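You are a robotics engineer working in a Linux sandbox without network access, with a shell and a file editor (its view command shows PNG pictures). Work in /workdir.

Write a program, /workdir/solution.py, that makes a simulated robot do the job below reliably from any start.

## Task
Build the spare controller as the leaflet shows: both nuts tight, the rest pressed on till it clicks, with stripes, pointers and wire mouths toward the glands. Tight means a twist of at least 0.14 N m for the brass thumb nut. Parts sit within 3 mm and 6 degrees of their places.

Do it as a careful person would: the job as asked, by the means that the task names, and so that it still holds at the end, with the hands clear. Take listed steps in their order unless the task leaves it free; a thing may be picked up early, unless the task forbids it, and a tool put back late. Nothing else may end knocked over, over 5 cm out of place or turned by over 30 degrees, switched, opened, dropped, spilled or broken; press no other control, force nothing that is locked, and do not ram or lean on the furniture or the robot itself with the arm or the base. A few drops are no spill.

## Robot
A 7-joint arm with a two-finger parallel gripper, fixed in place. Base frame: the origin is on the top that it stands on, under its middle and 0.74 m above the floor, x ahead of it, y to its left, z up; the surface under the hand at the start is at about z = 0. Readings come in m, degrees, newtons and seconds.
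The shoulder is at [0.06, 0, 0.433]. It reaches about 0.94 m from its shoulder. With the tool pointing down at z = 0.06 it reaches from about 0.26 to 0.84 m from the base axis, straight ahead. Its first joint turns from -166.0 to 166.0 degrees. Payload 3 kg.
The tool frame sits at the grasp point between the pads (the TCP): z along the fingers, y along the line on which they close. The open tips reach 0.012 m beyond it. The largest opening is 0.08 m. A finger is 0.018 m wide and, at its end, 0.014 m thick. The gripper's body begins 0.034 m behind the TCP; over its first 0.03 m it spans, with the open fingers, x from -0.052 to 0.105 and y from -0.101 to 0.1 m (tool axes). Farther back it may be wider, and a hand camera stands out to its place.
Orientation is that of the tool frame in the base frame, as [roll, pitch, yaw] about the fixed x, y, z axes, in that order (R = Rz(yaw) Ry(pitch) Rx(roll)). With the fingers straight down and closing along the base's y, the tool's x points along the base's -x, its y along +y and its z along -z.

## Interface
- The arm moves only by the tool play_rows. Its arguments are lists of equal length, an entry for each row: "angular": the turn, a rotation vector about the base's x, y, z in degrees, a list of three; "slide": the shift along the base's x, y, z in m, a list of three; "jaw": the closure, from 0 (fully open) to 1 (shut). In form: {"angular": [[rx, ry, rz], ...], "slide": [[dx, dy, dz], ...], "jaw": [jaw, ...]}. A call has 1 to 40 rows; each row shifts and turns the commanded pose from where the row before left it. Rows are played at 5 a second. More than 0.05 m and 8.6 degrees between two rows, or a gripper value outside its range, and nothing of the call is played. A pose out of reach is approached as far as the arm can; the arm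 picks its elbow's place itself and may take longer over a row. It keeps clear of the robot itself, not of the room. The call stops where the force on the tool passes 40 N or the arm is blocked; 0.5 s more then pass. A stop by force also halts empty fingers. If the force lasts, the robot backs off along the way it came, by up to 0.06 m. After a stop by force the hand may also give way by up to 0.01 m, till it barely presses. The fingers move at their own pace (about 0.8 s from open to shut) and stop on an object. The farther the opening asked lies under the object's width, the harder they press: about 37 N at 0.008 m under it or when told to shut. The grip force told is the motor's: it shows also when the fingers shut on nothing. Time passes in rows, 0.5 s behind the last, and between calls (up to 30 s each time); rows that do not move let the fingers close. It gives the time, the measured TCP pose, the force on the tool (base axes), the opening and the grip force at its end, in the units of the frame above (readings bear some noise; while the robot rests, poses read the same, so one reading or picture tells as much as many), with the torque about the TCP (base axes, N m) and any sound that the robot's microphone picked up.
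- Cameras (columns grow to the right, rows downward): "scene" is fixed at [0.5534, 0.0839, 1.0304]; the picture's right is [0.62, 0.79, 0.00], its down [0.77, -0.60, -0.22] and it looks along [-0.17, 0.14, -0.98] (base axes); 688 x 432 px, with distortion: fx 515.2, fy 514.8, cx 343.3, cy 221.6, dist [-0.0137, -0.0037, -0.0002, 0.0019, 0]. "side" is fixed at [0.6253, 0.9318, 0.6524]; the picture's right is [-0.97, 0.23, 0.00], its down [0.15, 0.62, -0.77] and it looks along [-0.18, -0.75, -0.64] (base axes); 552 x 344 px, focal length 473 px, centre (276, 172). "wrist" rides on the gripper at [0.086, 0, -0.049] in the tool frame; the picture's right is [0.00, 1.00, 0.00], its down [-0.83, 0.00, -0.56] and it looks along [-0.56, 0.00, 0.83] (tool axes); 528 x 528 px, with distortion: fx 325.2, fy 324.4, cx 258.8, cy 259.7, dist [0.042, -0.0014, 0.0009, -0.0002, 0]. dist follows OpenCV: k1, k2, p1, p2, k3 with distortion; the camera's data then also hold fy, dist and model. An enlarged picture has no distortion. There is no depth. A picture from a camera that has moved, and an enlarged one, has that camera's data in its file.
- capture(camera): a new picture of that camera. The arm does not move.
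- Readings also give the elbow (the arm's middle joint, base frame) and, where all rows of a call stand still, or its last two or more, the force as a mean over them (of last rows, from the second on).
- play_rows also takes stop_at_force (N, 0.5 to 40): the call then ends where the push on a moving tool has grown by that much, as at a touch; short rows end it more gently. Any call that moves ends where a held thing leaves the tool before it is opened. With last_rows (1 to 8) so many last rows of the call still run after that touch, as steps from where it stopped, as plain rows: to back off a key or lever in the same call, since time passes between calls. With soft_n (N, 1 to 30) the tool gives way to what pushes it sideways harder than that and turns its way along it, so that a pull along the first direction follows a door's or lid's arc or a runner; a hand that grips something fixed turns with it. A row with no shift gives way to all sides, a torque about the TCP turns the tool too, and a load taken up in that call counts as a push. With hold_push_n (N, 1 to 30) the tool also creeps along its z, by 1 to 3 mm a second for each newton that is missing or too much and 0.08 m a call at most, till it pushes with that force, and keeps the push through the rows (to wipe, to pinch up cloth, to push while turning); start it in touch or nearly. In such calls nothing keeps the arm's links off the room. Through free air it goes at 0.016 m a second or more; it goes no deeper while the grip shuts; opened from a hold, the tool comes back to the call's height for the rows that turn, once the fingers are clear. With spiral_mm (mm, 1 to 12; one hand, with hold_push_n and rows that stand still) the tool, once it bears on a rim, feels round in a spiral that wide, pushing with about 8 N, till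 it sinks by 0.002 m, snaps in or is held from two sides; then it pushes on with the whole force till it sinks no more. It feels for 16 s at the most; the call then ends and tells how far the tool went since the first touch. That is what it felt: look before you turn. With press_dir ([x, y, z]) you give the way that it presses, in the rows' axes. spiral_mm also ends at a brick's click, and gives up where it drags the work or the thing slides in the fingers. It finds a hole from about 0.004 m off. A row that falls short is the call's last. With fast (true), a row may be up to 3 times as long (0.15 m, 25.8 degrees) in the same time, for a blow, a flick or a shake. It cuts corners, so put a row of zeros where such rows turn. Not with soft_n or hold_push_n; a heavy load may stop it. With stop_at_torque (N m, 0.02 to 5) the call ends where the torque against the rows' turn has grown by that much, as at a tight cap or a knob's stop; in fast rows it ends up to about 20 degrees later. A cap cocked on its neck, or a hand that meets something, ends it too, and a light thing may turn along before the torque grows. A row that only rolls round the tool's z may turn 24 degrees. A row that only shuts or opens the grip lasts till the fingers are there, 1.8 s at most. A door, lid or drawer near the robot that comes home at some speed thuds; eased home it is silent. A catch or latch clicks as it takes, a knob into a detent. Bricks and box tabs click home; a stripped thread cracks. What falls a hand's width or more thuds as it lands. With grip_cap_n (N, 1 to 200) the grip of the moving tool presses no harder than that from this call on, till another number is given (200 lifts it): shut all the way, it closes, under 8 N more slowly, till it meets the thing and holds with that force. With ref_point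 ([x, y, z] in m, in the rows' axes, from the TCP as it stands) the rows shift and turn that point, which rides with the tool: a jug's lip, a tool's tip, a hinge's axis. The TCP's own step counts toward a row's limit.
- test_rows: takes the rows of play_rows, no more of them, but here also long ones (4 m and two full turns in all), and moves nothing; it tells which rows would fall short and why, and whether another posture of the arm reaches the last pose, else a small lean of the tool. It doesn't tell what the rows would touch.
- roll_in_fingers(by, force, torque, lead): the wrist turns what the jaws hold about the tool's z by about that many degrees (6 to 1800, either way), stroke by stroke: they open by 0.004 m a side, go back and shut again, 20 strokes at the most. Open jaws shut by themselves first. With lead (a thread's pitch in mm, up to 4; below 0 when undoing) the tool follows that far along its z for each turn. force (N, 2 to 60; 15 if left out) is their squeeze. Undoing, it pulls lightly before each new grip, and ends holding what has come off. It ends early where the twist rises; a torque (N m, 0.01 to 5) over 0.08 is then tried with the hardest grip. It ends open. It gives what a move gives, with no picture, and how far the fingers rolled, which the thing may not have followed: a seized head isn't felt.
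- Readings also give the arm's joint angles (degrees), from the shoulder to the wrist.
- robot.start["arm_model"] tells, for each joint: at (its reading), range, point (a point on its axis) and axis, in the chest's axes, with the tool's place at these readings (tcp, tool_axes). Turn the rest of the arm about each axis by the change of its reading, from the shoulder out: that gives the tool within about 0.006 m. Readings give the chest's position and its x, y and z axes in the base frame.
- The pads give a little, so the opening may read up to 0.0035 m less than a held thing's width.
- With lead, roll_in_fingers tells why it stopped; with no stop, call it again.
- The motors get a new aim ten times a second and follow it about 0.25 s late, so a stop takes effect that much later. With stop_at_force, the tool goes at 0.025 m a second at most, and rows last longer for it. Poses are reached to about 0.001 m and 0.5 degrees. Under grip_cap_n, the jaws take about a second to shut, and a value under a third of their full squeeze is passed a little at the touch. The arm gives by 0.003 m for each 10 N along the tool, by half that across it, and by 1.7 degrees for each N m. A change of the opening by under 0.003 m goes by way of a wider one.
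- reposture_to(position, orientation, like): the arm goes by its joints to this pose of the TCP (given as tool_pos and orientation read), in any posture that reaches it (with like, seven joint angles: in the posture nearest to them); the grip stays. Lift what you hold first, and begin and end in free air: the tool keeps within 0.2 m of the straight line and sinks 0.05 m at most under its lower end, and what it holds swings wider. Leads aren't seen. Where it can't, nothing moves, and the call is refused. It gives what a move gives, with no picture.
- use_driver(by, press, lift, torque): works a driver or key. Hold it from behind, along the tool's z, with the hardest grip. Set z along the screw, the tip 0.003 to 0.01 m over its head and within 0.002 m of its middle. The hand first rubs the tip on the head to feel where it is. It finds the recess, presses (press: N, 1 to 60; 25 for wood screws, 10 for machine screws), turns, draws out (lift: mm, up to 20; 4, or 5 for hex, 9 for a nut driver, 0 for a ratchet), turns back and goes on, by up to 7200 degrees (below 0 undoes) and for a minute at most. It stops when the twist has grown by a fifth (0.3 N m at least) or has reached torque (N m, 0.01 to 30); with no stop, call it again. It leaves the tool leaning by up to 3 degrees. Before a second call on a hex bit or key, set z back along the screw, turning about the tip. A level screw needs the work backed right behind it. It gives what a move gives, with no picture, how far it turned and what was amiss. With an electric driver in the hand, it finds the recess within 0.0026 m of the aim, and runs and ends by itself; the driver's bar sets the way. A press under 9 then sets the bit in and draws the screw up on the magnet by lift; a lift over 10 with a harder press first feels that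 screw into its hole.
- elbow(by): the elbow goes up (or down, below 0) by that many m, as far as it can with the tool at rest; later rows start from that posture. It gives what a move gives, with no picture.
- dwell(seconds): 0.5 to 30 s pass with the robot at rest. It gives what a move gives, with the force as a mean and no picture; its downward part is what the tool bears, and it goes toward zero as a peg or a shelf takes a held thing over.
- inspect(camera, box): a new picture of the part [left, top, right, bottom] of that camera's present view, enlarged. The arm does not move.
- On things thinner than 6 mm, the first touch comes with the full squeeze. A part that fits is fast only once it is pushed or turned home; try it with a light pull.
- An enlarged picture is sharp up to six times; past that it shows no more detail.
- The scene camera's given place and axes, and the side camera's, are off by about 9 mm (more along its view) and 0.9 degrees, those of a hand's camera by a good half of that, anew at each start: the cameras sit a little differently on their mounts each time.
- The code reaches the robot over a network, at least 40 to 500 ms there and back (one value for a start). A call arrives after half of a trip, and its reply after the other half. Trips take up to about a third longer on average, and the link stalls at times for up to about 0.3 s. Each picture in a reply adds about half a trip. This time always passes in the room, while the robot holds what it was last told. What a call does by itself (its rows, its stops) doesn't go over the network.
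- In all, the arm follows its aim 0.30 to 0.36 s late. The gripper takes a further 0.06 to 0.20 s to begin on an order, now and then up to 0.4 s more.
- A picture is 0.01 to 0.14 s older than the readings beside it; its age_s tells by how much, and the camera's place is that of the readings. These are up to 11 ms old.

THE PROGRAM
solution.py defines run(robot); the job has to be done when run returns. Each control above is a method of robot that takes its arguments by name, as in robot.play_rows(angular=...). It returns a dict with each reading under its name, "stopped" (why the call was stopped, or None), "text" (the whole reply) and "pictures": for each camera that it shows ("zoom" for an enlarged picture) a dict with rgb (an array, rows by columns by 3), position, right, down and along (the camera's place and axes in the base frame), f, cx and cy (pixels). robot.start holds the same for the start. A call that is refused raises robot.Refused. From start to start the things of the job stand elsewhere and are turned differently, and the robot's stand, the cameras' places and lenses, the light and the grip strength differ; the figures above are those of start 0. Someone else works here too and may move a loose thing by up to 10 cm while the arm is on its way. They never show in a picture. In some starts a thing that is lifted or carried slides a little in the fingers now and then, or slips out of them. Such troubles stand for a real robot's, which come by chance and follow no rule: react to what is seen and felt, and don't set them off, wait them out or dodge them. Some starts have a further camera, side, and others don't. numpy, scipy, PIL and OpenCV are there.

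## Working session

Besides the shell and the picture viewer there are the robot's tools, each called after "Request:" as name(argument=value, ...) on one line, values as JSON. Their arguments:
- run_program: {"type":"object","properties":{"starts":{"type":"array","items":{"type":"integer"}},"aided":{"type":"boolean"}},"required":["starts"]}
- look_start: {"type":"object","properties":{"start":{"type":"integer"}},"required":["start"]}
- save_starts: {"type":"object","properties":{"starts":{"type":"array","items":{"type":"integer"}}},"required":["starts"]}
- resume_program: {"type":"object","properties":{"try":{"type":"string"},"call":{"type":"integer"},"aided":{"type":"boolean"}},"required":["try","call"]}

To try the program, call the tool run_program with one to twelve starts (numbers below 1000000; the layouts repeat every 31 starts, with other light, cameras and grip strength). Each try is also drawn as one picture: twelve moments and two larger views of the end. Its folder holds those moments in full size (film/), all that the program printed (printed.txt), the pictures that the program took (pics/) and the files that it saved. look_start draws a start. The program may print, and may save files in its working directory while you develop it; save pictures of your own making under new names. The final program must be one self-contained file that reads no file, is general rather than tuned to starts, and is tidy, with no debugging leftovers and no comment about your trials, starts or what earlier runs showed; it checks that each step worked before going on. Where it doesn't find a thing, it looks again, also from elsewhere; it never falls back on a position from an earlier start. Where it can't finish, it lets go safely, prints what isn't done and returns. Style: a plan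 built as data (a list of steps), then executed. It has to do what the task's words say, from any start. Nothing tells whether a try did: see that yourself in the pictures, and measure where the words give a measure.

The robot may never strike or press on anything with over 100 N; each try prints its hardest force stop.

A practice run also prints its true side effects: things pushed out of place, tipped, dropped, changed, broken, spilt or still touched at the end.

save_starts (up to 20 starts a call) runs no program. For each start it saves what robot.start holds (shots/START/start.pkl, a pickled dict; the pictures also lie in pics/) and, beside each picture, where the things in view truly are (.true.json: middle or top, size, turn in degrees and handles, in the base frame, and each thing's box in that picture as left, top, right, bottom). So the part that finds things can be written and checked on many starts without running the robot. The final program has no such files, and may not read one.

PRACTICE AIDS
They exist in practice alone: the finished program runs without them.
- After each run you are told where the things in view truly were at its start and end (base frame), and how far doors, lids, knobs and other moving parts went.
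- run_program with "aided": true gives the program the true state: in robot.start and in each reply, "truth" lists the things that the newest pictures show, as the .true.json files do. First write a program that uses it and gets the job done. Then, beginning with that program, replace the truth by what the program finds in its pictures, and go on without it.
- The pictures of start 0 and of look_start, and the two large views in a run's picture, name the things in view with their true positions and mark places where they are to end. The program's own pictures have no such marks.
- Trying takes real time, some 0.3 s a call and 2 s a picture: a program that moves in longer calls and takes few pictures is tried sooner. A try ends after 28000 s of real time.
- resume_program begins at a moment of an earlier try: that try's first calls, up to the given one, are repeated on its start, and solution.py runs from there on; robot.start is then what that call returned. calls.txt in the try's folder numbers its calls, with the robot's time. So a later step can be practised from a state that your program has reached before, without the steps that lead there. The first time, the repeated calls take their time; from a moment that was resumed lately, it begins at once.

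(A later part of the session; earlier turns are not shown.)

```bash
cd /workdir; cat src/09_grasps.py
```

```text
# ---------------------------------------------------------------- holds and the choice of grasps

HOVER = 60  # how far above its goal the hand begins to come down
PAD = np.float32([(x, 0, z) for x in np.linspace(-9, 9, 13) for z in np.linspace(-5.3, TIP, 13)])
PAD_DEPTHS = np.min([9 - np.abs(PAD[:, 0]), TIP - PAD[:, 2], PAD[:, 2] + 5.3], 0)


def above(tool, by=HOVER):
    return shift(0, 0, by) @ tool


def ascents(tools):
    """For each pose of the tool: the step that raises it by one mm without moving it along its closing line."""
    ups = Z - tools[:, :3, 1] * tools[:, 2, 1:2]
    return ups / ups[:, 2:]


def slants(cosines):
    return np.degrees(np.arccos(np.clip(cosines, -1, 1)))


class Hold:
    """How a thing sits in the fingers: its pose in the tool's frame, or a batch of such poses.

    lean is its turn about the closing line from upright, with its foot away from the camera;
    bite is how far the pads reach over it, and pivot the middle of where they touch.
    A hold that is given its width is a rough one: it will only do for setting the thing down."""

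    def __init__(self, kind, pose, width=None):
        self.kind, self.pose, self.rough = kind, pose, width is not None
        middle, size = kind.handle
        self.width = width if self.rough else np.where(np.abs(pose[..., 1, 0]) > 0.7, size[0], size[1])[()]
        self.lean = np.degrees(np.arctan2(pose[..., 0, 2], -pose[..., 2, 2]))
        pad = carried(shift(-middle) @ inverse(pose), PAD)
        touching = (np.abs(pad) <= ((1.5, 1.5, size[2] / 2) if kind.is_round else size / 2)).all(-1)
        shares = touching / np.maximum(touching.sum(-1, keepdims=True, dtype=np.float32), 1)
        self.bite, self.pivot = (touching * PAD_DEPTHS).max(-1), shares @ PAD
        spread = np.sqrt(np.maximum(0, shares @ (PAD ** 2).sum(1) - (self.pivot ** 2).sum(-1)))
        aside = np.linalg.norm((shares[..., None] * pad[..., :2]).sum(-2), axis=-1)
        self.weakness = 0.4 * np.maximum(0, 7 - self.bite) + 0.4 * np.maximum(0, 4.5 - spread) + aside / 3

    def swivelled(self, by):
        """The hold once the thing has turned by that much about the pivot."""
        turns = np.broadcast_to(np.eye(4), (*np.shape(by), 4, 4)).copy()
        turns[..., :3, :3] = Rotation.from_rotvec(np.multiply.outer(by, Y), degrees=True).as_matrix()
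        turns[..., :3, 3] = self.pivot - (turns[..., :3, :3] @ self.pivot[..., None])[..., 0]
        return Hold(self.kind, turns @ self.pose)

    def swivel_cost(self, tilt):
        """What it costs that the pins' tips lie only little under the pivot with the hand at that tilt."""
        lever = ((self.pivot[..., None, :] - carried(self.pose, self.kind.pins)) @ pointing_down(0, tilt)[2, :3]).min(-1)
        return np.where(lever > 3, 0.7 * np.maximum(0, 8 - lever), np.inf)


def sunk(terrain, tools, openings, margin):
    """How far the hand, that far open, is too low at each pose to keep that margin from everything."""
    depths = terrain.sunk(tools, PALM_POINTS, 7)
    for side in (-1, 1):
        fingers = tools.copy()
        fingers[:, :3, 3] += side * tools[:, :3, 1] * np.reshape(openings, (-1, 1)) / 2
        depths = np.maximum(depths, terrain.sunk(fingers, FINGER_POINTS * (1, side, 1), margin))
    return depths


def ways_round(kind, seats):
    """All poses in which a thing of that kind can take these seats."""
    return np.array([seat @ turn(Z * spin) for seat in seats for spin in range(0, 360, kind.alike or 90)]).reshape(-1, 4, 4)


class Planner:
    """Chooses grasps and what follows them by costs; an infinite cost means that it can't be done."""

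    GAPS = ((6, 2, 0), (4, 1, 1), (2.3, 0, 3))  # from each pad to the thing, the margin from others, the cost
    ROUGH_GAPS = ((11, 1, 0.5), (6, 1, 0), (2.5, 0, 2))
    REACHES = np.array([shift(aside, 0, down) @ turn(Y * tilt) @ shift(0, 0, -3.5) for tilt in (-30, -15, 0, 15, 30, 45)
                        for aside in range(-15, 16, 3) for down in range(-18, 7, 3)])
    ROUGH_REACHES = np.array([[turn(Z * side) @ turn(X * bank) @ shift(aside, 0, 0) @ pointing_down(0, tilt)
                               for side in range(0, 360, 10) for tilt in (-30, -22, -12, 0, 15, 30, 42)
                               for aside in range(-8, 9, 4)] for bank in (0, -15, 15, -27, 27)])
    TOUCHES = np.array([pointing_down(side, tilt) @ shift(9 * np.sign(tilt), 0, -TIP)
                        for side in range(0, 360, 15) for tilt in (-30, -22, -12, 0, 15, 25, 35, 45)])
    WALL_SPOTS = np.array([flat(*spot) for spot in (
        (72, -WALL, -90), (-73, -WALL, -90), *((x, WALL, 90) for x in (-70, -35, 0, 35, 70)),
        *((96 * side, y, 90 - 90 * side) for side in (-1, 1) for y in (-40, 0, 40)))])
    TILTS = np.arange(-30, 46, 3)
    SWIVEL, HOLDER, TABLE, ROUGH = 2, 5, 12, 6  # the costs of these detours

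    def __init__(self, scene):
        self.scene = scene
        self.failed, self.vain = [], []  # the tool's poses where something failed, and holds that led to no seat

    def strain(self, tools, costs):
        """The costs with the arm's strain at and above these poses, and their nearness to unknown things and failures."""
        costs, possible = costs.copy(), np.flatnonzero(costs < np.inf)
        for failed in self.failed:
            alike = (np.abs(tools[:, :3, 1] @ failed[:3, 1]) > 0.95) & (tools[:, :3, 2] @ failed[:3, 2] > 0.95)
            costs += 5 * (alike & (np.linalg.norm(tools[:, :3, 3] - failed[:3, 3], axis=1) < 15))
        if len(possible):
            coarse = np.round(tools[possible, :3] * (30, 30, 30, 0.1)).reshape(-1, 12)
            _, first, group = np.unique(coarse, axis=0, return_index=True, return_inverse=True)
            some = tools[possible[first]]
            (low, one), (high, other) = map(self.scene.arm.kinematics.solve, (some, above(some)))
            strains = np.where(np.abs(low - high).max(1) < 60, one + other, np.inf) / 2
            strains += np.minimum(sunk(Terrain([], self.scene.bench.heights), some, 30, 2), 60) / 3
            costs[possible] += strains[group.ravel()]
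        return costs

    def distrust(self, kind, poses):
        """For each pose of a thing in the fingers: a cost for each time that it was held much like that in vain."""
        return 4 * sum((poses * hold.pose)[:, :3, :3].sum((1, 2)) > 2.7 for hold in self.vain if hold.kind is kind)

    def farness(self, tools):
        return np.array([np.dot(gap(tool, self.scene.arm.pose), (1 / 400, 1 / 200)) for tool in tools])

    def handiest(self, tools, costs):
        return tools[(self.strain(tools, costs) + self.farness(tools)).argmin()]

    def grasp_costs(self, tools, costs):
        return self.strain(tools, costs + slants(-tools[:, 2, 2]) / 20)

    def grasps(self, thing):
        """Tool poses from which the pads can close squarely on a thing, with the gap beside each pad and the costs."""
        kind, middle, tools = thing.kind, apply(thing.pose, thing.kind.handle[0]), [np.zeros((0, 4, 4))]
        for azimuth in range(0, 360, 10 if kind.is_round else 90):
            closing = (thing.pose @ turn(Z * azimuth))[:3, 0]
            if abs(closing[2]) < 0.45:
                frame, ahead = shift(middle), unit(np.cross(Z, closing))
                frame[:3, :3] = np.c_[ahead, closing, np.cross(ahead, closing)]
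                hold = Hold(kind, inverse(frame @ self.REACHES) @ thing.pose)
                tools.append(frame @ self.REACHES[(hold.bite > 2) & (hold.weakness < hold.weakness.min() + 2.5)])
        tools = np.concatenate(tools)
        terrain, found = self.scene.terrain(*[thing] * (kind in PARTS)), []
        widths = Hold(kind, inverse(tools) @ thing.pose).width
        closed = sunk(terrain, tools, widths + 2.5, 0)
        left = closed < 20
        for spare, margin, cost in self.GAPS:
            raised = tools[left]
            lifts = np.maximum(closed[left], sunk(terrain, raised, widths[left] + 2 * spare, margin))
            raised[:, :3, 3] += ascents(raised) * lifts[:, None]
            found.append((raised, np.full(len(raised), spare), np.full(len(raised), cost)))
            left[left] = lifts > closed[left] + 0.5
        tools, spares, costs = map(np.concatenate, zip(*found))
        hold = Hold(kind, inverse(tools) @ thing.pose)
        grazing = np.maximum(0, 2.5 - carried(tools, [(-9, 0, TIP), (9, 0, TIP)])[..., 2].min(1))
        costs = self.grasp_costs(tools, np.where(hold.bite > 2, costs + hold.weakness + 0.2 * grazing, np.inf))
        order = np.argsort(costs)[:np.isfinite(costs).sum()]
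        keep = order[np.sort(np.unique(np.round(tools[order, :3] * (20, 20, 20, 0.6)), axis=0, return_index=True)[1])[:1000]]
        return tools[keep], spares[keep], costs[keep]

    def rough_grasp(self, thing, reaches):
        """The best grasp from any of these sides, for a part in a tight place; it may turn as the fingers close."""
        kind, skin = thing.kind, thing.kind.shape.skin(2.5).points
        body = np.r_[skin, kind.shape.edges.points[::3]]
        body = apply(thing.pose, body[body[:, 2] > -0.1])

        def spans(tools, depth):
            """From where to where the body lies between the pads, less that much of their tips."""
            across, along, down = carried(inverse(tools), body).transpose(2, 0, 1)
            between = (np.abs(across) < 8.5) & (down < TIP - depth)
            return np.where(between, along, 99).min(1), np.where(between, along, -99).max(1)

        tools = shift(thing.centre) @ reaches
        low, high = spans(tools, -99)
        tools[:, :3, 3] += tools[:, :3, 1] * ((low + high) / 2)[:, None]
        widths, terrain, found = high - low, self.scene.terrain(), []
        closed = sunk(self.scene.terrain(thing), tools, widths, 0)
        along = np.abs(tools[:, :3, 1] @ thing.pose[:3, :3])
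        askew = slants(np.maximum(along[:, 2], np.hypot(*along[:, :2].T) if kind.is_round else along[:, :2].max(1)))
        for spare, margin, cost in self.ROUGH_GAPS:
            raised, lifts = tools.copy(), np.maximum(closed, sunk(terrain, tools, widths + 2 * spare, margin))
            raised[:, :3, 3] += ascents(tools) * lifts[:, None]
            full = np.ptp(spans(raised, -99), axis=0) - 1.0
            bite = sum(-np.subtract(*spans(raised, depth)) > full for depth in range(1, 8))
            aside = np.abs(carried(inverse(raised), [thing.centre])[:, 0, 0])
            costs = np.where((bite >= 3) & (aside < 11), cost + 0.8 * (7 - bite) + aside / 3 + askew / 8, np.inf)
            found.append((raised, np.full(len(tools), spare), costs))
        tools, spares, costs = map(np.concatenate, zip(*found))
        costs = self.grasp_costs(tools, costs)
        possible = costs < np.inf
        poses = inverse(tools[possible]) @ thing.pose
        costs[possible] += self.restings(kind, poses).min(-1) + self.distrust(kind, poses)
        best = costs.argmin()
        hold = Hold(kind, inverse(tools[best]) @ thing.pose, widths[best % len(widths)])
        return SimpleNamespace(thing=thing, cost=costs[best] + self.ROUGH, hold=hold, spare=spares[best])

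    def seatings(self, hold, seats, terrain):
        """The cost of bringing a held thing to each of these poses, for each hold of a batch."""
        tools = (seats @ inverse(hold.pose).reshape(-1, 1, 4, 4)).reshape(-1, 4, 4)
        lean, width, weakness = (np.repeat(one, len(seats)) for one in (hold.lean, hold.width, hold.weakness))
        costs, upright = np.full(len(tools), np.inf), (np.abs(lean) < 33) & (not hold.rough)
        lack = sunk(terrain, tools[upright], width[upright] + 4, 0)
        tight = np.minimum(sunk(terrain, tools[upright], width[upright] + 6, 3), 4) / 4
        costs[upright] = np.where(lack < 3.5, lack + tight, np.inf)
        return self.strain(tools, costs + np.abs(lean) / 10 + weakness).reshape(np.size(hold.lean), len(seats))

    def sockets(self, kind):
        """The poses in which a part can be parked in its holder."""
        holder, places = HOLDERS.get(kind, (None, ()))
        sockets = [thing.pose @ shift(x, 0, 14) for thing in self.scene.of(holder) for x in places]
        free = [socket for socket in sockets
                if all(np.linalg.norm(part.centre - apply(socket, kind.centre)) > 24 for part in self.scene.of(*PARTS))]
        return np.array([socket @ turn(Z * spin) for socket in free for spin in (0, 180)]).reshape(-1, 4, 4)

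    def restings(self, kind, poses):
        """For each pose of a thing in the fingers: the cost of setting it on the table with the hand at each tilt."""
        x, y, z = np.moveaxis(np.array([pointing_down(0, tilt)[2] for tilt in self.TILTS]) @ poses, -1, 0)[:3]
        flank = np.hypot(x, y) if kind.is_round else np.maximum(np.abs(x), np.abs(y))
        faces = (np.inf, 0, 14) if kind in HOLDERS else (0, 6, 20) if len(kind.pins) else (0, 16, 32)  # up, flank, down
        falls = slants(np.stack([z, flank, -z], -1))
        return (falls / 5 + np.maximum(0, falls - 35) / 2 + faces).min(-1) + np.abs(self.TILTS) / 30

    def choices(self, hold, seats, *without):
        """For each hold of a batch: the costs of each seat, each socket in a holder, the table and a swivel."""
        board, table = self.scene.terrain(*without, ground=POST + SOCKET), self.scene.terrain(*without)
        detour, sockets = bool(len(seats)), self.sockets(hold.kind)

        def standings(one):
            return self.seatings(one, seats, board), self.seatings(one, sockets, table) + detour * self.HOLDER

        swivels, lean = np.full((np.size(hold.lean), 1), np.inf), np.ravel(hold.lean)
        leaning = (lean > 8) & (lean < 108)
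        if detour and len(hold.kind.pins) and leaning.any() and not hold.rough:
            before = Hold(hold.kind, hold.pose.reshape(-1, 4, 4)[leaning])
            after = before.swivelled(before.lean)
            later = np.hstack([*standings(after), self.restings(hold.kind, after.pose) + self.TABLE]).min(1)
            swivels[leaning, 0] = self.SWIVEL + before.swivel_cost(45) + later
        restings = self.restings(hold.kind, hold.pose).reshape(-1, len(self.TILTS))
        return (*standings(hold), restings + detour * self.TABLE, swivels)

    def grasp_for(self, thing, seats):
        """The best grasp for taking a thing to one of the seats, or just away."""
        tools, spares, costs = self.grasps(thing)
        grasp, detour = SimpleNamespace(thing=thing, cost=np.inf), bool(len(seats)) * self.TABLE
        if len(tools):
            poses = inverse(tools) @ thing.pose
            costs += np.hstack(self.choices(Hold(thing.kind, poses), seats, thing)).min(1) + self.distrust(thing.kind, poses)
            best = costs.argmin()
            grasp = SimpleNamespace(thing=thing, cost=costs[best], hold=Hold(thing.kind, poses[best]), spare=spares[best])
        for reaches, least in zip(self.ROUGH_REACHES, (0, 30, 30, 40, 40)):  # the hand is banked only at need
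            if thing.kind in PARTS and grasp.cost > self.ROUGH + detour + least:
                rough = self.rough_grasp(thing, reaches)
                rough.cost += detour + least / 3
                grasp = min(grasp, rough, key=lambda one: one.cost)
        return grasp

    def swivel_path(self, hold):
        """Tool poses that turn a loosely held part upright with its pins against the case's wall, or None."""
        scene, turned, paths, costs = self.scene, np.linspace(0, hold.lean + 6, 19), [], []
        poses, terrain, others = hold.swivelled(turned).pose, scene.terrain(), scene.terrain(scene.case)
        for slant in (45, 55, 65, 75):  # the part's lean against the room at the first touch
            tilts = np.clip(hold.lean - turned, 0, np.clip(hold.lean - slant, 0, 45))
            tools = np.array([pointing_down(0, tilt) for tilt in tilts])
            pins, depths = carried(tools @ poses, hold.kind.pins), 5 + np.maximum(0, hold.lean - turned - tilts) / 13
            cost = hold.swivel_cost(tilts[0]) + (slant - 45) / 20
            tools[:, 0, 3], tools[:, 2, 3] = -1 - pins[..., 0].min(1), RIM - depths - pins[..., 2].max(1)
            steps = np.r_[0, :19, 18]
            tools = tools[steps]
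            tools[[0, -1], 0, 3] += 5
            for path in scene.case.pose @ self.WALL_SPOTS[:, None] @ tools:
                lacks = np.maximum(sunk(terrain, path, hold.width, 1),
                                   others.sunk(path @ poses[steps], hold.kind.shape.corners, 4))
                lifts = np.minimum(lacks, depths[steps] - 4.5)
                path[:, 2, 3] += lifts
                paths.append(path)
                costs.append(cost + lacks.max() if (lacks - lifts).max() < 2.5 else np.inf)
        stages = np.array(paths)[:, ::10].reshape(-1, 4, 4)
        costs = self.strain(stages, np.repeat(costs, 3)).reshape(-1, 3).mean(1)
        joints = scene.arm.kinematics.solve(stages)[0].reshape(-1, 3, 7)
        costs += np.where(np.ptp(joints, axis=1).max(1) < 90, np.abs(joints[:, 0] - scene.arm.joints).max(1) / 200, np.inf)
        return paths[costs.argmin()] if costs.min() < np.inf else None

    def touches(self, thing):
        """Poses in which the shut fingers bear on a thing from above, and their costs."""
        if thing.kind is BOARD:
            middle = thing.centre
            spots = apply(thing.pose, [(x, y, 2) for x in range(-72, 73, 18) for y in range(-42, 43, 14)])
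        else:
            skin = apply(thing.pose, thing.kind.shape.skin(2.5).points)
            middle = skin[skin[:, 2] > skin[:, 2].max() - 1].mean(0)
            spots = np.r_[[middle], ring(middle, 8), ring(middle, 16)]
        tools = np.concatenate([shift(spot) @ self.TOUCHES for spot in spots])
        costs = 6 * np.linalg.norm(spots - middle, axis=1).repeat(len(self.TOUCHES)) / thing.kind.shape.radius
        free = sunk(Terrain([(thing.kind.bulk, thing.pose)]), above(tools, 2.5), 0, 1) < 0.5
        return tools[free], costs[free]

    def drag_path(self, thing):
        """The tool's first and last pose for drawing a thing into the open under the shut fingers, or None."""
        scene, stages = self.scene, np.arange(5) * (16 if thing.kind is BOARD else 7)
        terrain, crowded = scene.terrain(thing), scene.terrain(thing, ground=scene.bench.heights)
        skin = apply(thing.pose, painted_skin(thing.kind.shape, 400).points)

        def narrowness(way):
            remoteness = abs(np.linalg.norm(thing.centre + stages[-1] * way) - 520) / 30
            return remoteness + sum(crowded.under(skin + by * way, 7 * n // 2).mean() for n, by in enumerate(stages))

        tools, costs = self.touches(thing)
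        for way in sorted(ring(0 * Z, 2, 24), key=narrowness)[:5]:
            lacks = np.max([sunk(terrain, shift(by * way + Z / 2) @ tools, 0, 2) for by in stages], 0)
            totals = self.grasp_costs(tools, np.where(lacks < 0.5, costs, np.inf))
            if totals.min(initial=np.inf) < np.inf:
                return tools[totals.argmin()], shift(stages[-1] * way) @ tools[totals.argmin()]
        return None

    def stroke(self, spot):
        """The pose at a spot from which the open hand can roll farthest clockwise, and how far that is."""
        tools = np.array([shift(spot) @ pointing_down(side) for side in range(0, 360, 24)])
        joints, strains = self.scene.arm.kinematics.solve(tools)
        room = sunk(self.scene.terrain(*self.scene.of(NUT)), tools, 30, 0) < 1
        usable = room & (strains < np.inf) & (joints[:, 6] > self.scene.arm.kinematics.low[6] + 19)
        runs = [list(run) for good, run in itertools.groupby(np.argsort(joints[:, 6]), lambda n: usable[n]) if good]
        longest = max(runs, key=len, default=())
        if len(longest) < 3:
            raise Unreachable("the hand has no room to turn the nut")
        return tools[longest[0]], 24 * (len(longest) - 1)

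    def next_move(self, hold, seats, swivels):
        """What is best done with a load that has been swivelled so often: the way's name and the tool's poses."""
        seating, parking, resting, swivelling = (costs.ravel() for costs in self.choices(hold, seats))
        least = min(costs.min(initial=np.inf) for costs in (seating, parking, resting))
        path = self.swivel_path(hold) if swivelling[0] + 2.5 * swivels < least else None
        if path is not None:
            return "swivel", path
        for way, places, costs in (("seat", seats, seating), ("holder", self.sockets(hold.kind), parking)):
            if costs.min(initial=np.inf) == least:
                tools = places @ inverse(hold.pose)
                return way, tools[[(costs + self.farness(tools)).argmin()]]
        return "table", [self.scene.arm.pose]

    def resting_place(self, hold):
        """The tool's pose for setting a held thing down on a clear piece of the table."""
        scene, bench, costs = self.scene, self.scene.bench, self.restings(hold.kind, hold.pose)
        terrain = scene.terrain()
        free = bench.bare & bench.top & (terrain.under(bench.places, 0) < 1)
        room = bench.STEP * cv2.distanceTransform(np.uint8(free), cv2.DIST_L2, 5) - hold.kind.shape.radius
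        merits = np.minimum(room, 70) - np.abs(np.hypot(*bench.places[..., :2].transpose(2, 0, 1)) - 520) / 8
        merits -= np.linalg.norm(bench.places - scene.case.centre, axis=2) / 15 + 8 * scene.chance.random(room.shape)
        spots = bench.places.reshape(-1, 3)[np.argsort(20 * np.maximum(0, 10 - room) - merits, axis=None)[:200:25]]
        tilts = np.argsort(costs)[:8]
        ways = np.array([pointing_down(side, self.TILTS[tilt]) for tilt in tilts for side in range(0, 360, 30)])
        points = carried(ways @ hold.pose, hold.kind.shape.corners)
        ways[:, :3, 3] = -np.c_[points[..., :2].mean(1), points[..., 2].min(1)]
        tools = np.concatenate([shift(spot) @ ways for spot in spots])
        lack = sunk(terrain, tools, hold.width + 10, 2)
        tools[:, 2, 3] += lack
        whims = 3 * scene.chance.random(12) * any(vain.kind is hold.kind for vain in self.vain)  # to get out of a rut
        return self.handiest(tools, lack + np.tile(np.add.outer(costs[tilts], whims).ravel(), len(spots)))
```

```bash
cd /workdir; cat src/10_skills.py src/11_plan.py
```

```text
# ---------------------------------------------------------------- handling

def in_seat(kind, pose, seat):
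    """Whether a thing at that pose is home in a seat. Pins set a part's turn, so it only has to be the right way round."""
    x, y, z = apply(inverse(seat), pose[:3, 3])
    level = angle(pose[:3, 2], seat[:3, 2]) < 4.5
    return np.hypot(x, y) < 3.2 and abs(z) < 2.2 and level and unlikeness(kind, pose, seat) < (20 if len(kind.pins) else 5.5)


def on_stud(_, pose, seat):
    x, y, z = apply(inverse(seat), pose[:3, 3])
    return np.hypot(x, y) < 4 and z < 9 and angle(pose[:3, 2], seat[:3, 2]) < 12


class Fitter:
    """Takes things up, turns them and puts them in their places."""

    LIGHT, GENTLE, FIRM = 4, 15, 200  # limits of the grip: for a swivel, for a rough hold, and none
    PRESS, HARD_PRESS = 24, 32  # the forces with which a part is pressed home: in the fingers, and under their tips
    TIGHT, NUT_GRIP = 0.18, 30  # the twist for a nut in N m, and a grip that slips before the thread could suffer

    def __init__(self, robot):
        self.arm = Arm(robot)
        self.scene = Scene(self.arm)
        self.planner = Planner(self.scene)
        self.clicks = []  # the seats in which a part was heard to click home

    def clicked(self, seat):
        return any(gap(seat, other)[0] < 8 for other in self.clicks)

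    def forget_click(self, place):
        self.clicks = [seat for seat in self.clicks if gap(seat, place)[0] > 8]

    @contextlib.contextmanager
    def trying(self, tool, trouble=Trouble):
        """Have the planner shun a pose of the tool if that sort of trouble comes of it."""
        count = len(self.planner.failed)
        try:
            yield tool
        except trouble:
            self.planner.failed[count:] = [tool]
            raise

    def go_over(self, tool):
        with self.trying(tool, Unreachable):
            self.scene.go(above(tool))

    def come_down(self, tool, short):
        """From above, stop that far short of a pose and get exactly over it."""
        if self.arm.feel(above(tool, short), 5, 4) > 3:
            self.planner.failed.append(tool)
            raise Trouble("something is under the hand")
        self.arm.settle(above(tool, short))

    def close_on(self, thing, hold, spare):
        """Lower the open fingers round a thing and shut them; tell whether they hold it."""
        arm, tool = self.arm, thing.pose @ inverse(hold.pose)
        self.come_down(tool, 30)
        if arm.feel(tool, 4, 2) > 3:
            return False
        if arm.stopped:
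            arm.rise(0.8)
        arm.grip(0, self.GENTLE if hold.rough else self.FIRM)
        square = -4 < arm.opening - hold.width < 2.5
        if not (square or thing.kind in PARTS and 5 < arm.opening < hold.width + 2 * spare - 1):
            arm.grip(hold.width + 2 * spare)
            return False
        pose = shift(apply(inverse(arm.pose), tool[:3, 3]) * (1, 0, 1)) @ hold.pose
        arm.load = Hold(thing.kind, pose, None if square and not hold.rough else arm.opening)
        return True

    def pick(self, grasp):
        arm, scene, thing, hold = self.arm, self.scene, grasp.thing, grasp.hold
        with self.trying(thing.pose @ inverse(hold.pose)) as tool:
            self.go_over(tool)
            arm.grip(hold.width + 2 * grasp.spare)
            scene.confirm(thing)
            if not self.close_on(thing, hold, grasp.spare):
                scene.lose(thing, "wasn't caught by the fingers")
        scene.things.remove(thing)
        self.forget_click(thing.pose)
        arm.rise(12, step=4)
        plate, outward = Terrain([(PLATE.bulk, np.eye(4))]), unit(thing.centre * (1, 1, 0))
        edges = apply(thing.pose, thing.kind.shape.edges.points)
        clear = next(by for by in itertools.count(0, 5) if plate.under(edges + by * outward, 6).max() < 50)
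        if clear:  # it lies partly under the robot's plate
            arm.glide(above(arm.aim, 15), shift(clear * outward) @ above(arm.aim, 15), step=5, stop_at_force=5)
        arm.rise(HOVER - 12, step=12)

    def drag(self, thing):
        """Draw a thing out of a corner under the shut fingers; tell whether there was a way to try it."""
        arm, path = self.arm, self.planner.drag_path(thing)
        if path:
            self.go_over(path[0])
            self.scene.confirm(thing)
            arm.grip(0, self.FIRM)
            self.come_down(path[0], 8)
            self.planner.failed.append(path[0])  # so that it isn't done over and over in one place
            if abs(arm.feel(above(path[0], -5), 3, 1) - 4) < 3.5:
                arm.glide(shift(path[1][:3, 3] - path[0][:3, 3]) @ arm.aim, step=2,
                          hold_push_n=4, press_dir=[0, 0, -1], stop_at_force=25)
                thing.pose = shift(arm.pose[:3, 3] - path[0][:3, 3]) @ thing.pose
            arm.aim = arm.pose
            arm.rise(HOVER, step=6)
            self.scene.restudy(thing)
        return bool(path)

    def examine(self, sure=True):
        """Bring the hold up to date. It turns rough if it isn't square, or if it is neither seen nor sure."""
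        arm, kind = self.arm, self.arm.load.kind
        pose, support = self.scene.measure_hold()
        hold = Hold(kind, pose if support > 0.18 else arm.load.pose)
        known = (sure or support > 0.18) and abs(arm.opening + 1 - hold.width) < 3.5
        arm.load = hold if known else Hold(kind, hold.pose, arm.opening)

    def swivel(self, path):
        """Turn the load upright in a light grip by stroking its pins against the case's wall."""
        arm, lean = self.arm, self.arm.load.lean
        self.come_down(path[0], 0)
        arm.grip(0, self.LIGHT)
        jammed = not arm.glide(*path[1:], step=5, bend=5, stop_at_force=10) and "force" in arm.stopped
        arm.grip(0, self.FIRM)
        arm.load = arm.load.swivelled(0 if jammed else lean)
        arm.rise(HOVER, step=12)
        self.examine(sure=False)
        if jammed:  # that may have twisted it between the pads
            arm.load = Hold(arm.load.kind, arm.load.pose, arm.opening)
        if jammed or arm.load.lean > max(lean / 2, 20):
            self.planner.failed.append(path[0])

    def let_go(self, spare):
        """Open the fingers by that much on each side and lift the hand; the load is then a thing on its own."""
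        arm = self.arm
        arm.relax()
        thing, width, arm.load = self.scene.add(arm.load.kind, arm.pose @ arm.load.pose), arm.load.width, None
        arm.grip(max(width, arm.opening) + 2 * spare)
        arm.rise(24, step=4)
        arm.rise(HOVER - 24, step=12)
        return thing

    def set_down(self):
        """Put the load on a clear piece of the table."""
        arm, tool = self.arm, self.planner.resting_place(self.arm.load)
        self.go_over(tool)
        arm.feel(above(tool, 14 if arm.load.rough else 8), 4, 4)
        if not arm.stopped:
            arm.feel(above(tool, -6), 2.5, 1)
        self.scene.restudy(self.let_go(5))

    def enter(self, seat, within):
        """Lower the load into or onto its seat, feeling for the way in; tell whether it got that near."""
        arm, hold = self.arm, self.arm.load
        tool = seat @ inverse(hold.pose)
        self.come_down(tool, hold.kind.entry + 3)
        if arm.feel(above(tool, -1), 4, 1) > within:
            arm.play(arm.STILL.repeat(3, 0), hold_push_n=10, spiral_mm=4, press_dir=[0, 0, -1])
            arm.aim = arm.pose
        x, y, z = arm.pose[:3, 3] - tool[:3, 3]
        return -3 < z < within and np.hypot(x, y) < 4.5

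    def press_in(self, seat):
        """Enter the load and press it down; tell whether it clicked or at least stayed firm in the fingers."""
        arm, hold = self.arm, self.arm.load
        arm.clicked, level = False, (seat @ inverse(hold.pose))[2, 3]
        self.forget_click(seat)
        entered = self.enter(seat, hold.kind.entry - 2)
        if entered and not arm.clicked:
            arm.feel(above(arm.aim, level - 11 - arm.aim[2, 3]), self.PRESS, 1)
            arm.relax()
        self.clicks += [seat] * arm.clicked
        return arm.clicked or entered and arm.pose[2, 3] > level - 2

    def bring(self, seats, put):
        """Get the load into one of the seats by that means and return the seat, or else park it or set it down."""
        arm, scene, first = self.arm, self.scene, self.arm.load
        examined, holder, swivels, misses = False, None, 0, 0
        for _ in range(16):
            way, tools = self.planner.next_move(arm.load, seats, swivels)
            kind, place = arm.load.kind, tools[0] @ arm.load.pose
            if way == "table" or misses == 4:
                break
            if way == "holder" and not holder:
                holder = scene.of(HOLDERS[kind][0])[0]
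                scene.restudy(holder)
            elif not (examined and max(gap(above(tools[0]), arm.pose)) < 10):
                self.go_over(tools[0])
                self.examine()
                examined = True
            elif way == "swivel":
                self.swivel(tools)
                examined, swivels = False, swivels + 1
            elif way == "seat" and put(place):
                return place
            elif way == "holder" and self.enter(place, kind.entry - 3):
                return scene.restudy(self.let_go(4))
            else:
                arm.rise(30, step=6)
                if kind is CAPACITOR:  # with its stripe hidden, its spin is only roughly known
                    arm.load = Hold(kind, arm.load.pose @ turn(Z * (12, -24, 12, 0)[misses]))
                if misses > (kind is CAPACITOR):
                    self.planner.failed.append(tools[0])
                examined, misses = False, misses + 1
        self.planner.vain += [first] * bool(len(seats))
        return self.set_down()

    def fetch(self, things, seats=(), put=None):
        """Take up the handiest of these things and bring it to a seat, which is returned, or out of the way."""
        seats = ways_round(things[0].kind, seats)
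        grasp = min((self.planner.grasp_for(thing, seats) for thing in things), key=lambda grasp: grasp.cost)
        if np.linalg.norm(grasp.thing.centre - self.scene.case.centre) > 350:
            self.scene.scout(grasp.thing.centre)
            grasp = self.planner.grasp_for(grasp.thing, seats)
        misses = sum(np.linalg.norm(tool[:2, 3] - grasp.thing.centre[:2]) < 15 for tool in self.planner.failed)
        if (grasp.cost == np.inf or misses % 4 == 3) and self.drag(grasp.thing):
            return None
        if grasp.cost == np.inf:
            self.scene.lose(grasp.thing, "leaves the fingers no room")
        self.pick(grasp)
        return self.bring(seats, put)

    def press_with_tips(self, part, seat):
        """Press a part home with the shut fingers."""
        arm, top = self.arm, apply(seat, Z * (part.kind.size[2] + TIP))
        tools = np.array([shift(top) @ pointing_down(side) for side in range(0, 360, 15)])
        terrain = self.scene.terrain(part)
        tool = self.planner.handiest(tools, sunk(terrain, tools, 0, 1) + sunk(terrain, tools, 0, 4) / 10)
        self.go_over(tool)
        arm.grip(0, self.FIRM)
        self.come_down(tool, part.kind.entry + 6)
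        arm.clicked = False
        arm.feel(above(tool, -13), self.HARD_PRESS, 1)
        self.clicks += [seat] * arm.clicked
        arm.glide(above(tool), step=6)

    def screw(self, seat):
        """Run down the nut that sits on its stud, stroke by stroke; tell whether it got tight."""
        arm, (tool, stroke), resisted = self.arm, self.planner.stroke(apply(seat, 23.5 * Z)), 0
        self.go_over(tool)
        arm.grip(30)
        self.come_down(tool, 0)
        for _ in range(3300 // stroke + 2):
            arm.roll(-stroke, 0, self.NUT_GRIP, stop_at_torque=self.TIGHT)
            if not 15 < arm.opening < 22:
                break
            resisted += "torque" in arm.stopped or arm.torque[2] > 0.16
            arm.roll((heading(tool[:3, 0]) - heading(arm.aim[:3, 0]) + 20) % 360 - 20, 30)
            if resisted == 2:
                break
        arm.grip(30)
        arm.rise(HOVER, step=8)
        return resisted == 2

    def sits(self, thing, seat, count=2):
        """Whether new views show a thing in its seat; a doubt is put to more views. A thing not near it is lost."""
        scene, kind, views = self.scene, thing.kind, []
        looks = scene.looks(apply(seat, kind.shape.middle), 250, 2 * kind.shape.radius + 30, slant=40)
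        for _ in range(2):
            views += itertools.islice(looks, count)
            pose, seen = fit_seated(kind, seat, views, scene.around(thing.centre, but=thing))
            if seen and in_seat(kind, pose, seat):
                break
        if not seen:
            scene.lose(thing, "isn't in its place")
        thing.pose = pose
        return in_seat(kind, pose, seat)


# ---------------------------------------------------------------- the job

class Job(Fitter):
    """The steps of the leaflet. Each either ends with its work checked or raises Trouble."""

    ATTEMPTS = 14

    def take_stock(self):
        self.scene.take_stock()

    def on_site(self):
        """The loose parts that lie in the case or on the board."""
        sites = [(inverse(site.pose), (96, 65) if site.kind is CASE else (83, 52)) for site in self.scene.of(CASE, BOARD)]
        return [part for part in self.scene.loose(*PARTS)
                if any((np.abs(apply(back, part.centre)[:2]) < half).all() for back, half in sites)]

    def supply(self, kind, seats, put, is_in=in_seat):
        """Get a loose thing of that kind into one of the seats, clearing the site for it; return it and its seat."""
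        scene = self.scene
        for _ in range(12):
            for thing, seat in itertools.product(scene.loose(kind), seats):
                if is_in(kind, thing.pose, seat):
                    return thing, seat
            if strays := [part for part in self.on_site() if part.kind is not kind]:
                self.fetch(strays)
                continue
            if not scene.loose(kind):
                scene.search_table()
            if not scene.loose(kind):
                raise Trouble(f"no {kind.name} is to be seen")
            if kind is BOARD:
                scene.restudy(scene.loose(BOARD)[0])
            seat = self.fetch(self.on_site() or scene.loose(kind), seats, put)
            if seat is not None:
                return self.let_go(2.2 if put == self.press_in else 4), seat
        raise Trouble(f"no way was found to get the {kind.name} into its place")

    def free_seats(self, kind, places):
        seats = [self.scene.of(BOARD)[0].pose @ shift(place) for place in places]
        taken = [part.seat for part in self.scene.of(kind) if not part.loose]
        return [seat for seat in seats if all(gap(seat, other)[0] > 8 for other in taken)]

    def set_board(self):
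        board, seat = self.supply(BOARD, [self.scene.case.pose @ shift(0, 0, POST)], lambda seat: self.enter(seat, 3))
        if not self.sits(board, seat, 3):
            raise Trouble("the board doesn't lie on its posts")
        board.seat = seat

    def fasten(self, kind, *places):
        while seats := self.free_seats(kind, places):
            nut, seat = self.supply(kind, seats, lambda seat: self.enter(seat, 7), on_stud)
            tight = self.screw(seat)
            if not (self.sits(nut, seat) and tight):
                raise Trouble("the nut isn't tight on the board")
            nut.seat = seat

    def check_board(self):
        """Measure the board where the nuts have left it."""
        board = self.scene.of(BOARD)[0]
        views = self.scene.look(4, board.centre, 250, 240, spin=2)
        pose, seen = fit_seated(BOARD, board.pose, views, self.scene.around(board.centre, but=board))
        if not (seen and in_seat(BOARD, pose, board.seat)):
            raise Trouble("the board isn't seen on its posts")
        board.pose = pose

    def press_on(self, kind, *places):
        while seats := self.free_seats(kind, places):
            part, seat = self.supply(kind, seats, self.press_in)
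            if not (self.clicked(seat) and self.sits(part, seat)):
                self.press_with_tips(part, seat)
                if not self.sits(part, seat):
                    raise Trouble(f"the {kind.name} doesn't sit in its place")
            if not self.clicked(seat):
                self.fetch([part])
                raise Trouble(f"the {kind.name} didn't click and was taken off again")
            part.pose = part.seat = seat

    def check_parts(self, *steps):
        """Look the pressed parts over, and do these steps again for any that has left its seat."""
        scene = self.scene
        views = scene.look(3, scene.of(BOARD)[0].centre + 10 * Z, 230, 190)
        for part in [part for part in scene.of(*PARTS) if not part.loose and part.kind is not NUT]:
            pose, seen = fit_seated(part.kind, part.seat, views, scene.around(part.centre, but=part))
            if not (seen and in_seat(part.kind, pose, part.seat)):
                seat, part.seat = part.seat, None
                part.seat = seat if self.sits(part, seat) else None
        for step in steps:
            step.action(self, *step.arguments)

    def recover(self, place):
        """Get the hand empty, and look again at what lies round the place of a trouble."""
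        place = self.arm.pose[:3, 3] if place is None else place
        if self.arm.load:
            self.set_down()
        if self.scene.case:
            self.scene.search_round(place)

    def perform(self, step):
        """Do a step, recovering from what goes wrong; tell whether it got done."""
        trouble = None
        for _ in range(self.ATTEMPTS):
            try:
                if trouble:
                    self.recover(getattr(trouble, "place", None))
                step.action(self, *step.arguments)
                return True
            except (Trouble, ValueError, self.arm.robot.Refused) as new:  # a fit fails by ValueError if it gets no views
                print(f"{step.title}: {new}")
                trouble = new.with_traceback(None)
        return False

    def withdraw(self):
        """Leave the hand empty and high above the table."""
        for _ in range(4):
            with contextlib.suppress(Trouble):
                if self.arm.load:
                    self.set_down()
                self.scene.go(turn(Z * heading(self.arm.pose[:3, 3])) @ shift(430, 0, 330) @ pointing_down(180), slack=40)
                return


def step(title, action, *arguments):
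    return SimpleNamespace(title=title, action=action, arguments=arguments)


PRESSINGS = [  # places are in the board's frame
    step("both capacitors", Job.press_on, CAPACITOR, (-36, 33, SOCKET), (-4, 33, SOCKET)),
    step("relay", Job.press_on, RELAY, (-52, -2, SOCKET)),
    step("fuse", Job.press_on, FUSE, (38, 0, SOCKET)),
    step("two-way plug", Job.press_on, PLUGS[2], (-50, -36, SOCKET)),
    step("three-way plug", Job.press_on, PLUGS[3], (-12, -36, SOCKET)),
    step("four-way plug", Job.press_on, PLUGS[4], (32, -36, SOCKET)),
    step("both knobs", Job.press_on, KNOB, (34, 34, 10.5), (66, 34, 10.5)),
]
PLAN = [
    step("find the things", Job.take_stock),
    step("board onto the studs", Job.set_board),
    step("both nuts tight", Job.fasten, NUT, *((x, y, 2) for x, y in STUDS)),
    step("check of the board", Job.check_board),
    *PRESSINGS,
    step("last check", Job.check_parts, *PRESSINGS),
]


def run(robot):
    job = Job(robot)
    left = list(itertools.dropwhile(job.perform, PLAN))
    job.withdraw()
    print("Not done: " + "; ".join(step.title for step in left) if left else "The controller is built.")
```

Request:
save_starts(starts=[137,138])

```text
shots/137: start.pkl, pics/000_scene.true.json, pics/000_wrist.true.json, pics/000_side.true.json
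shots/138: start.pkl, pics/000_scene.true.json, pics/000_wrist.true.json, pics/000_side.true.json
```

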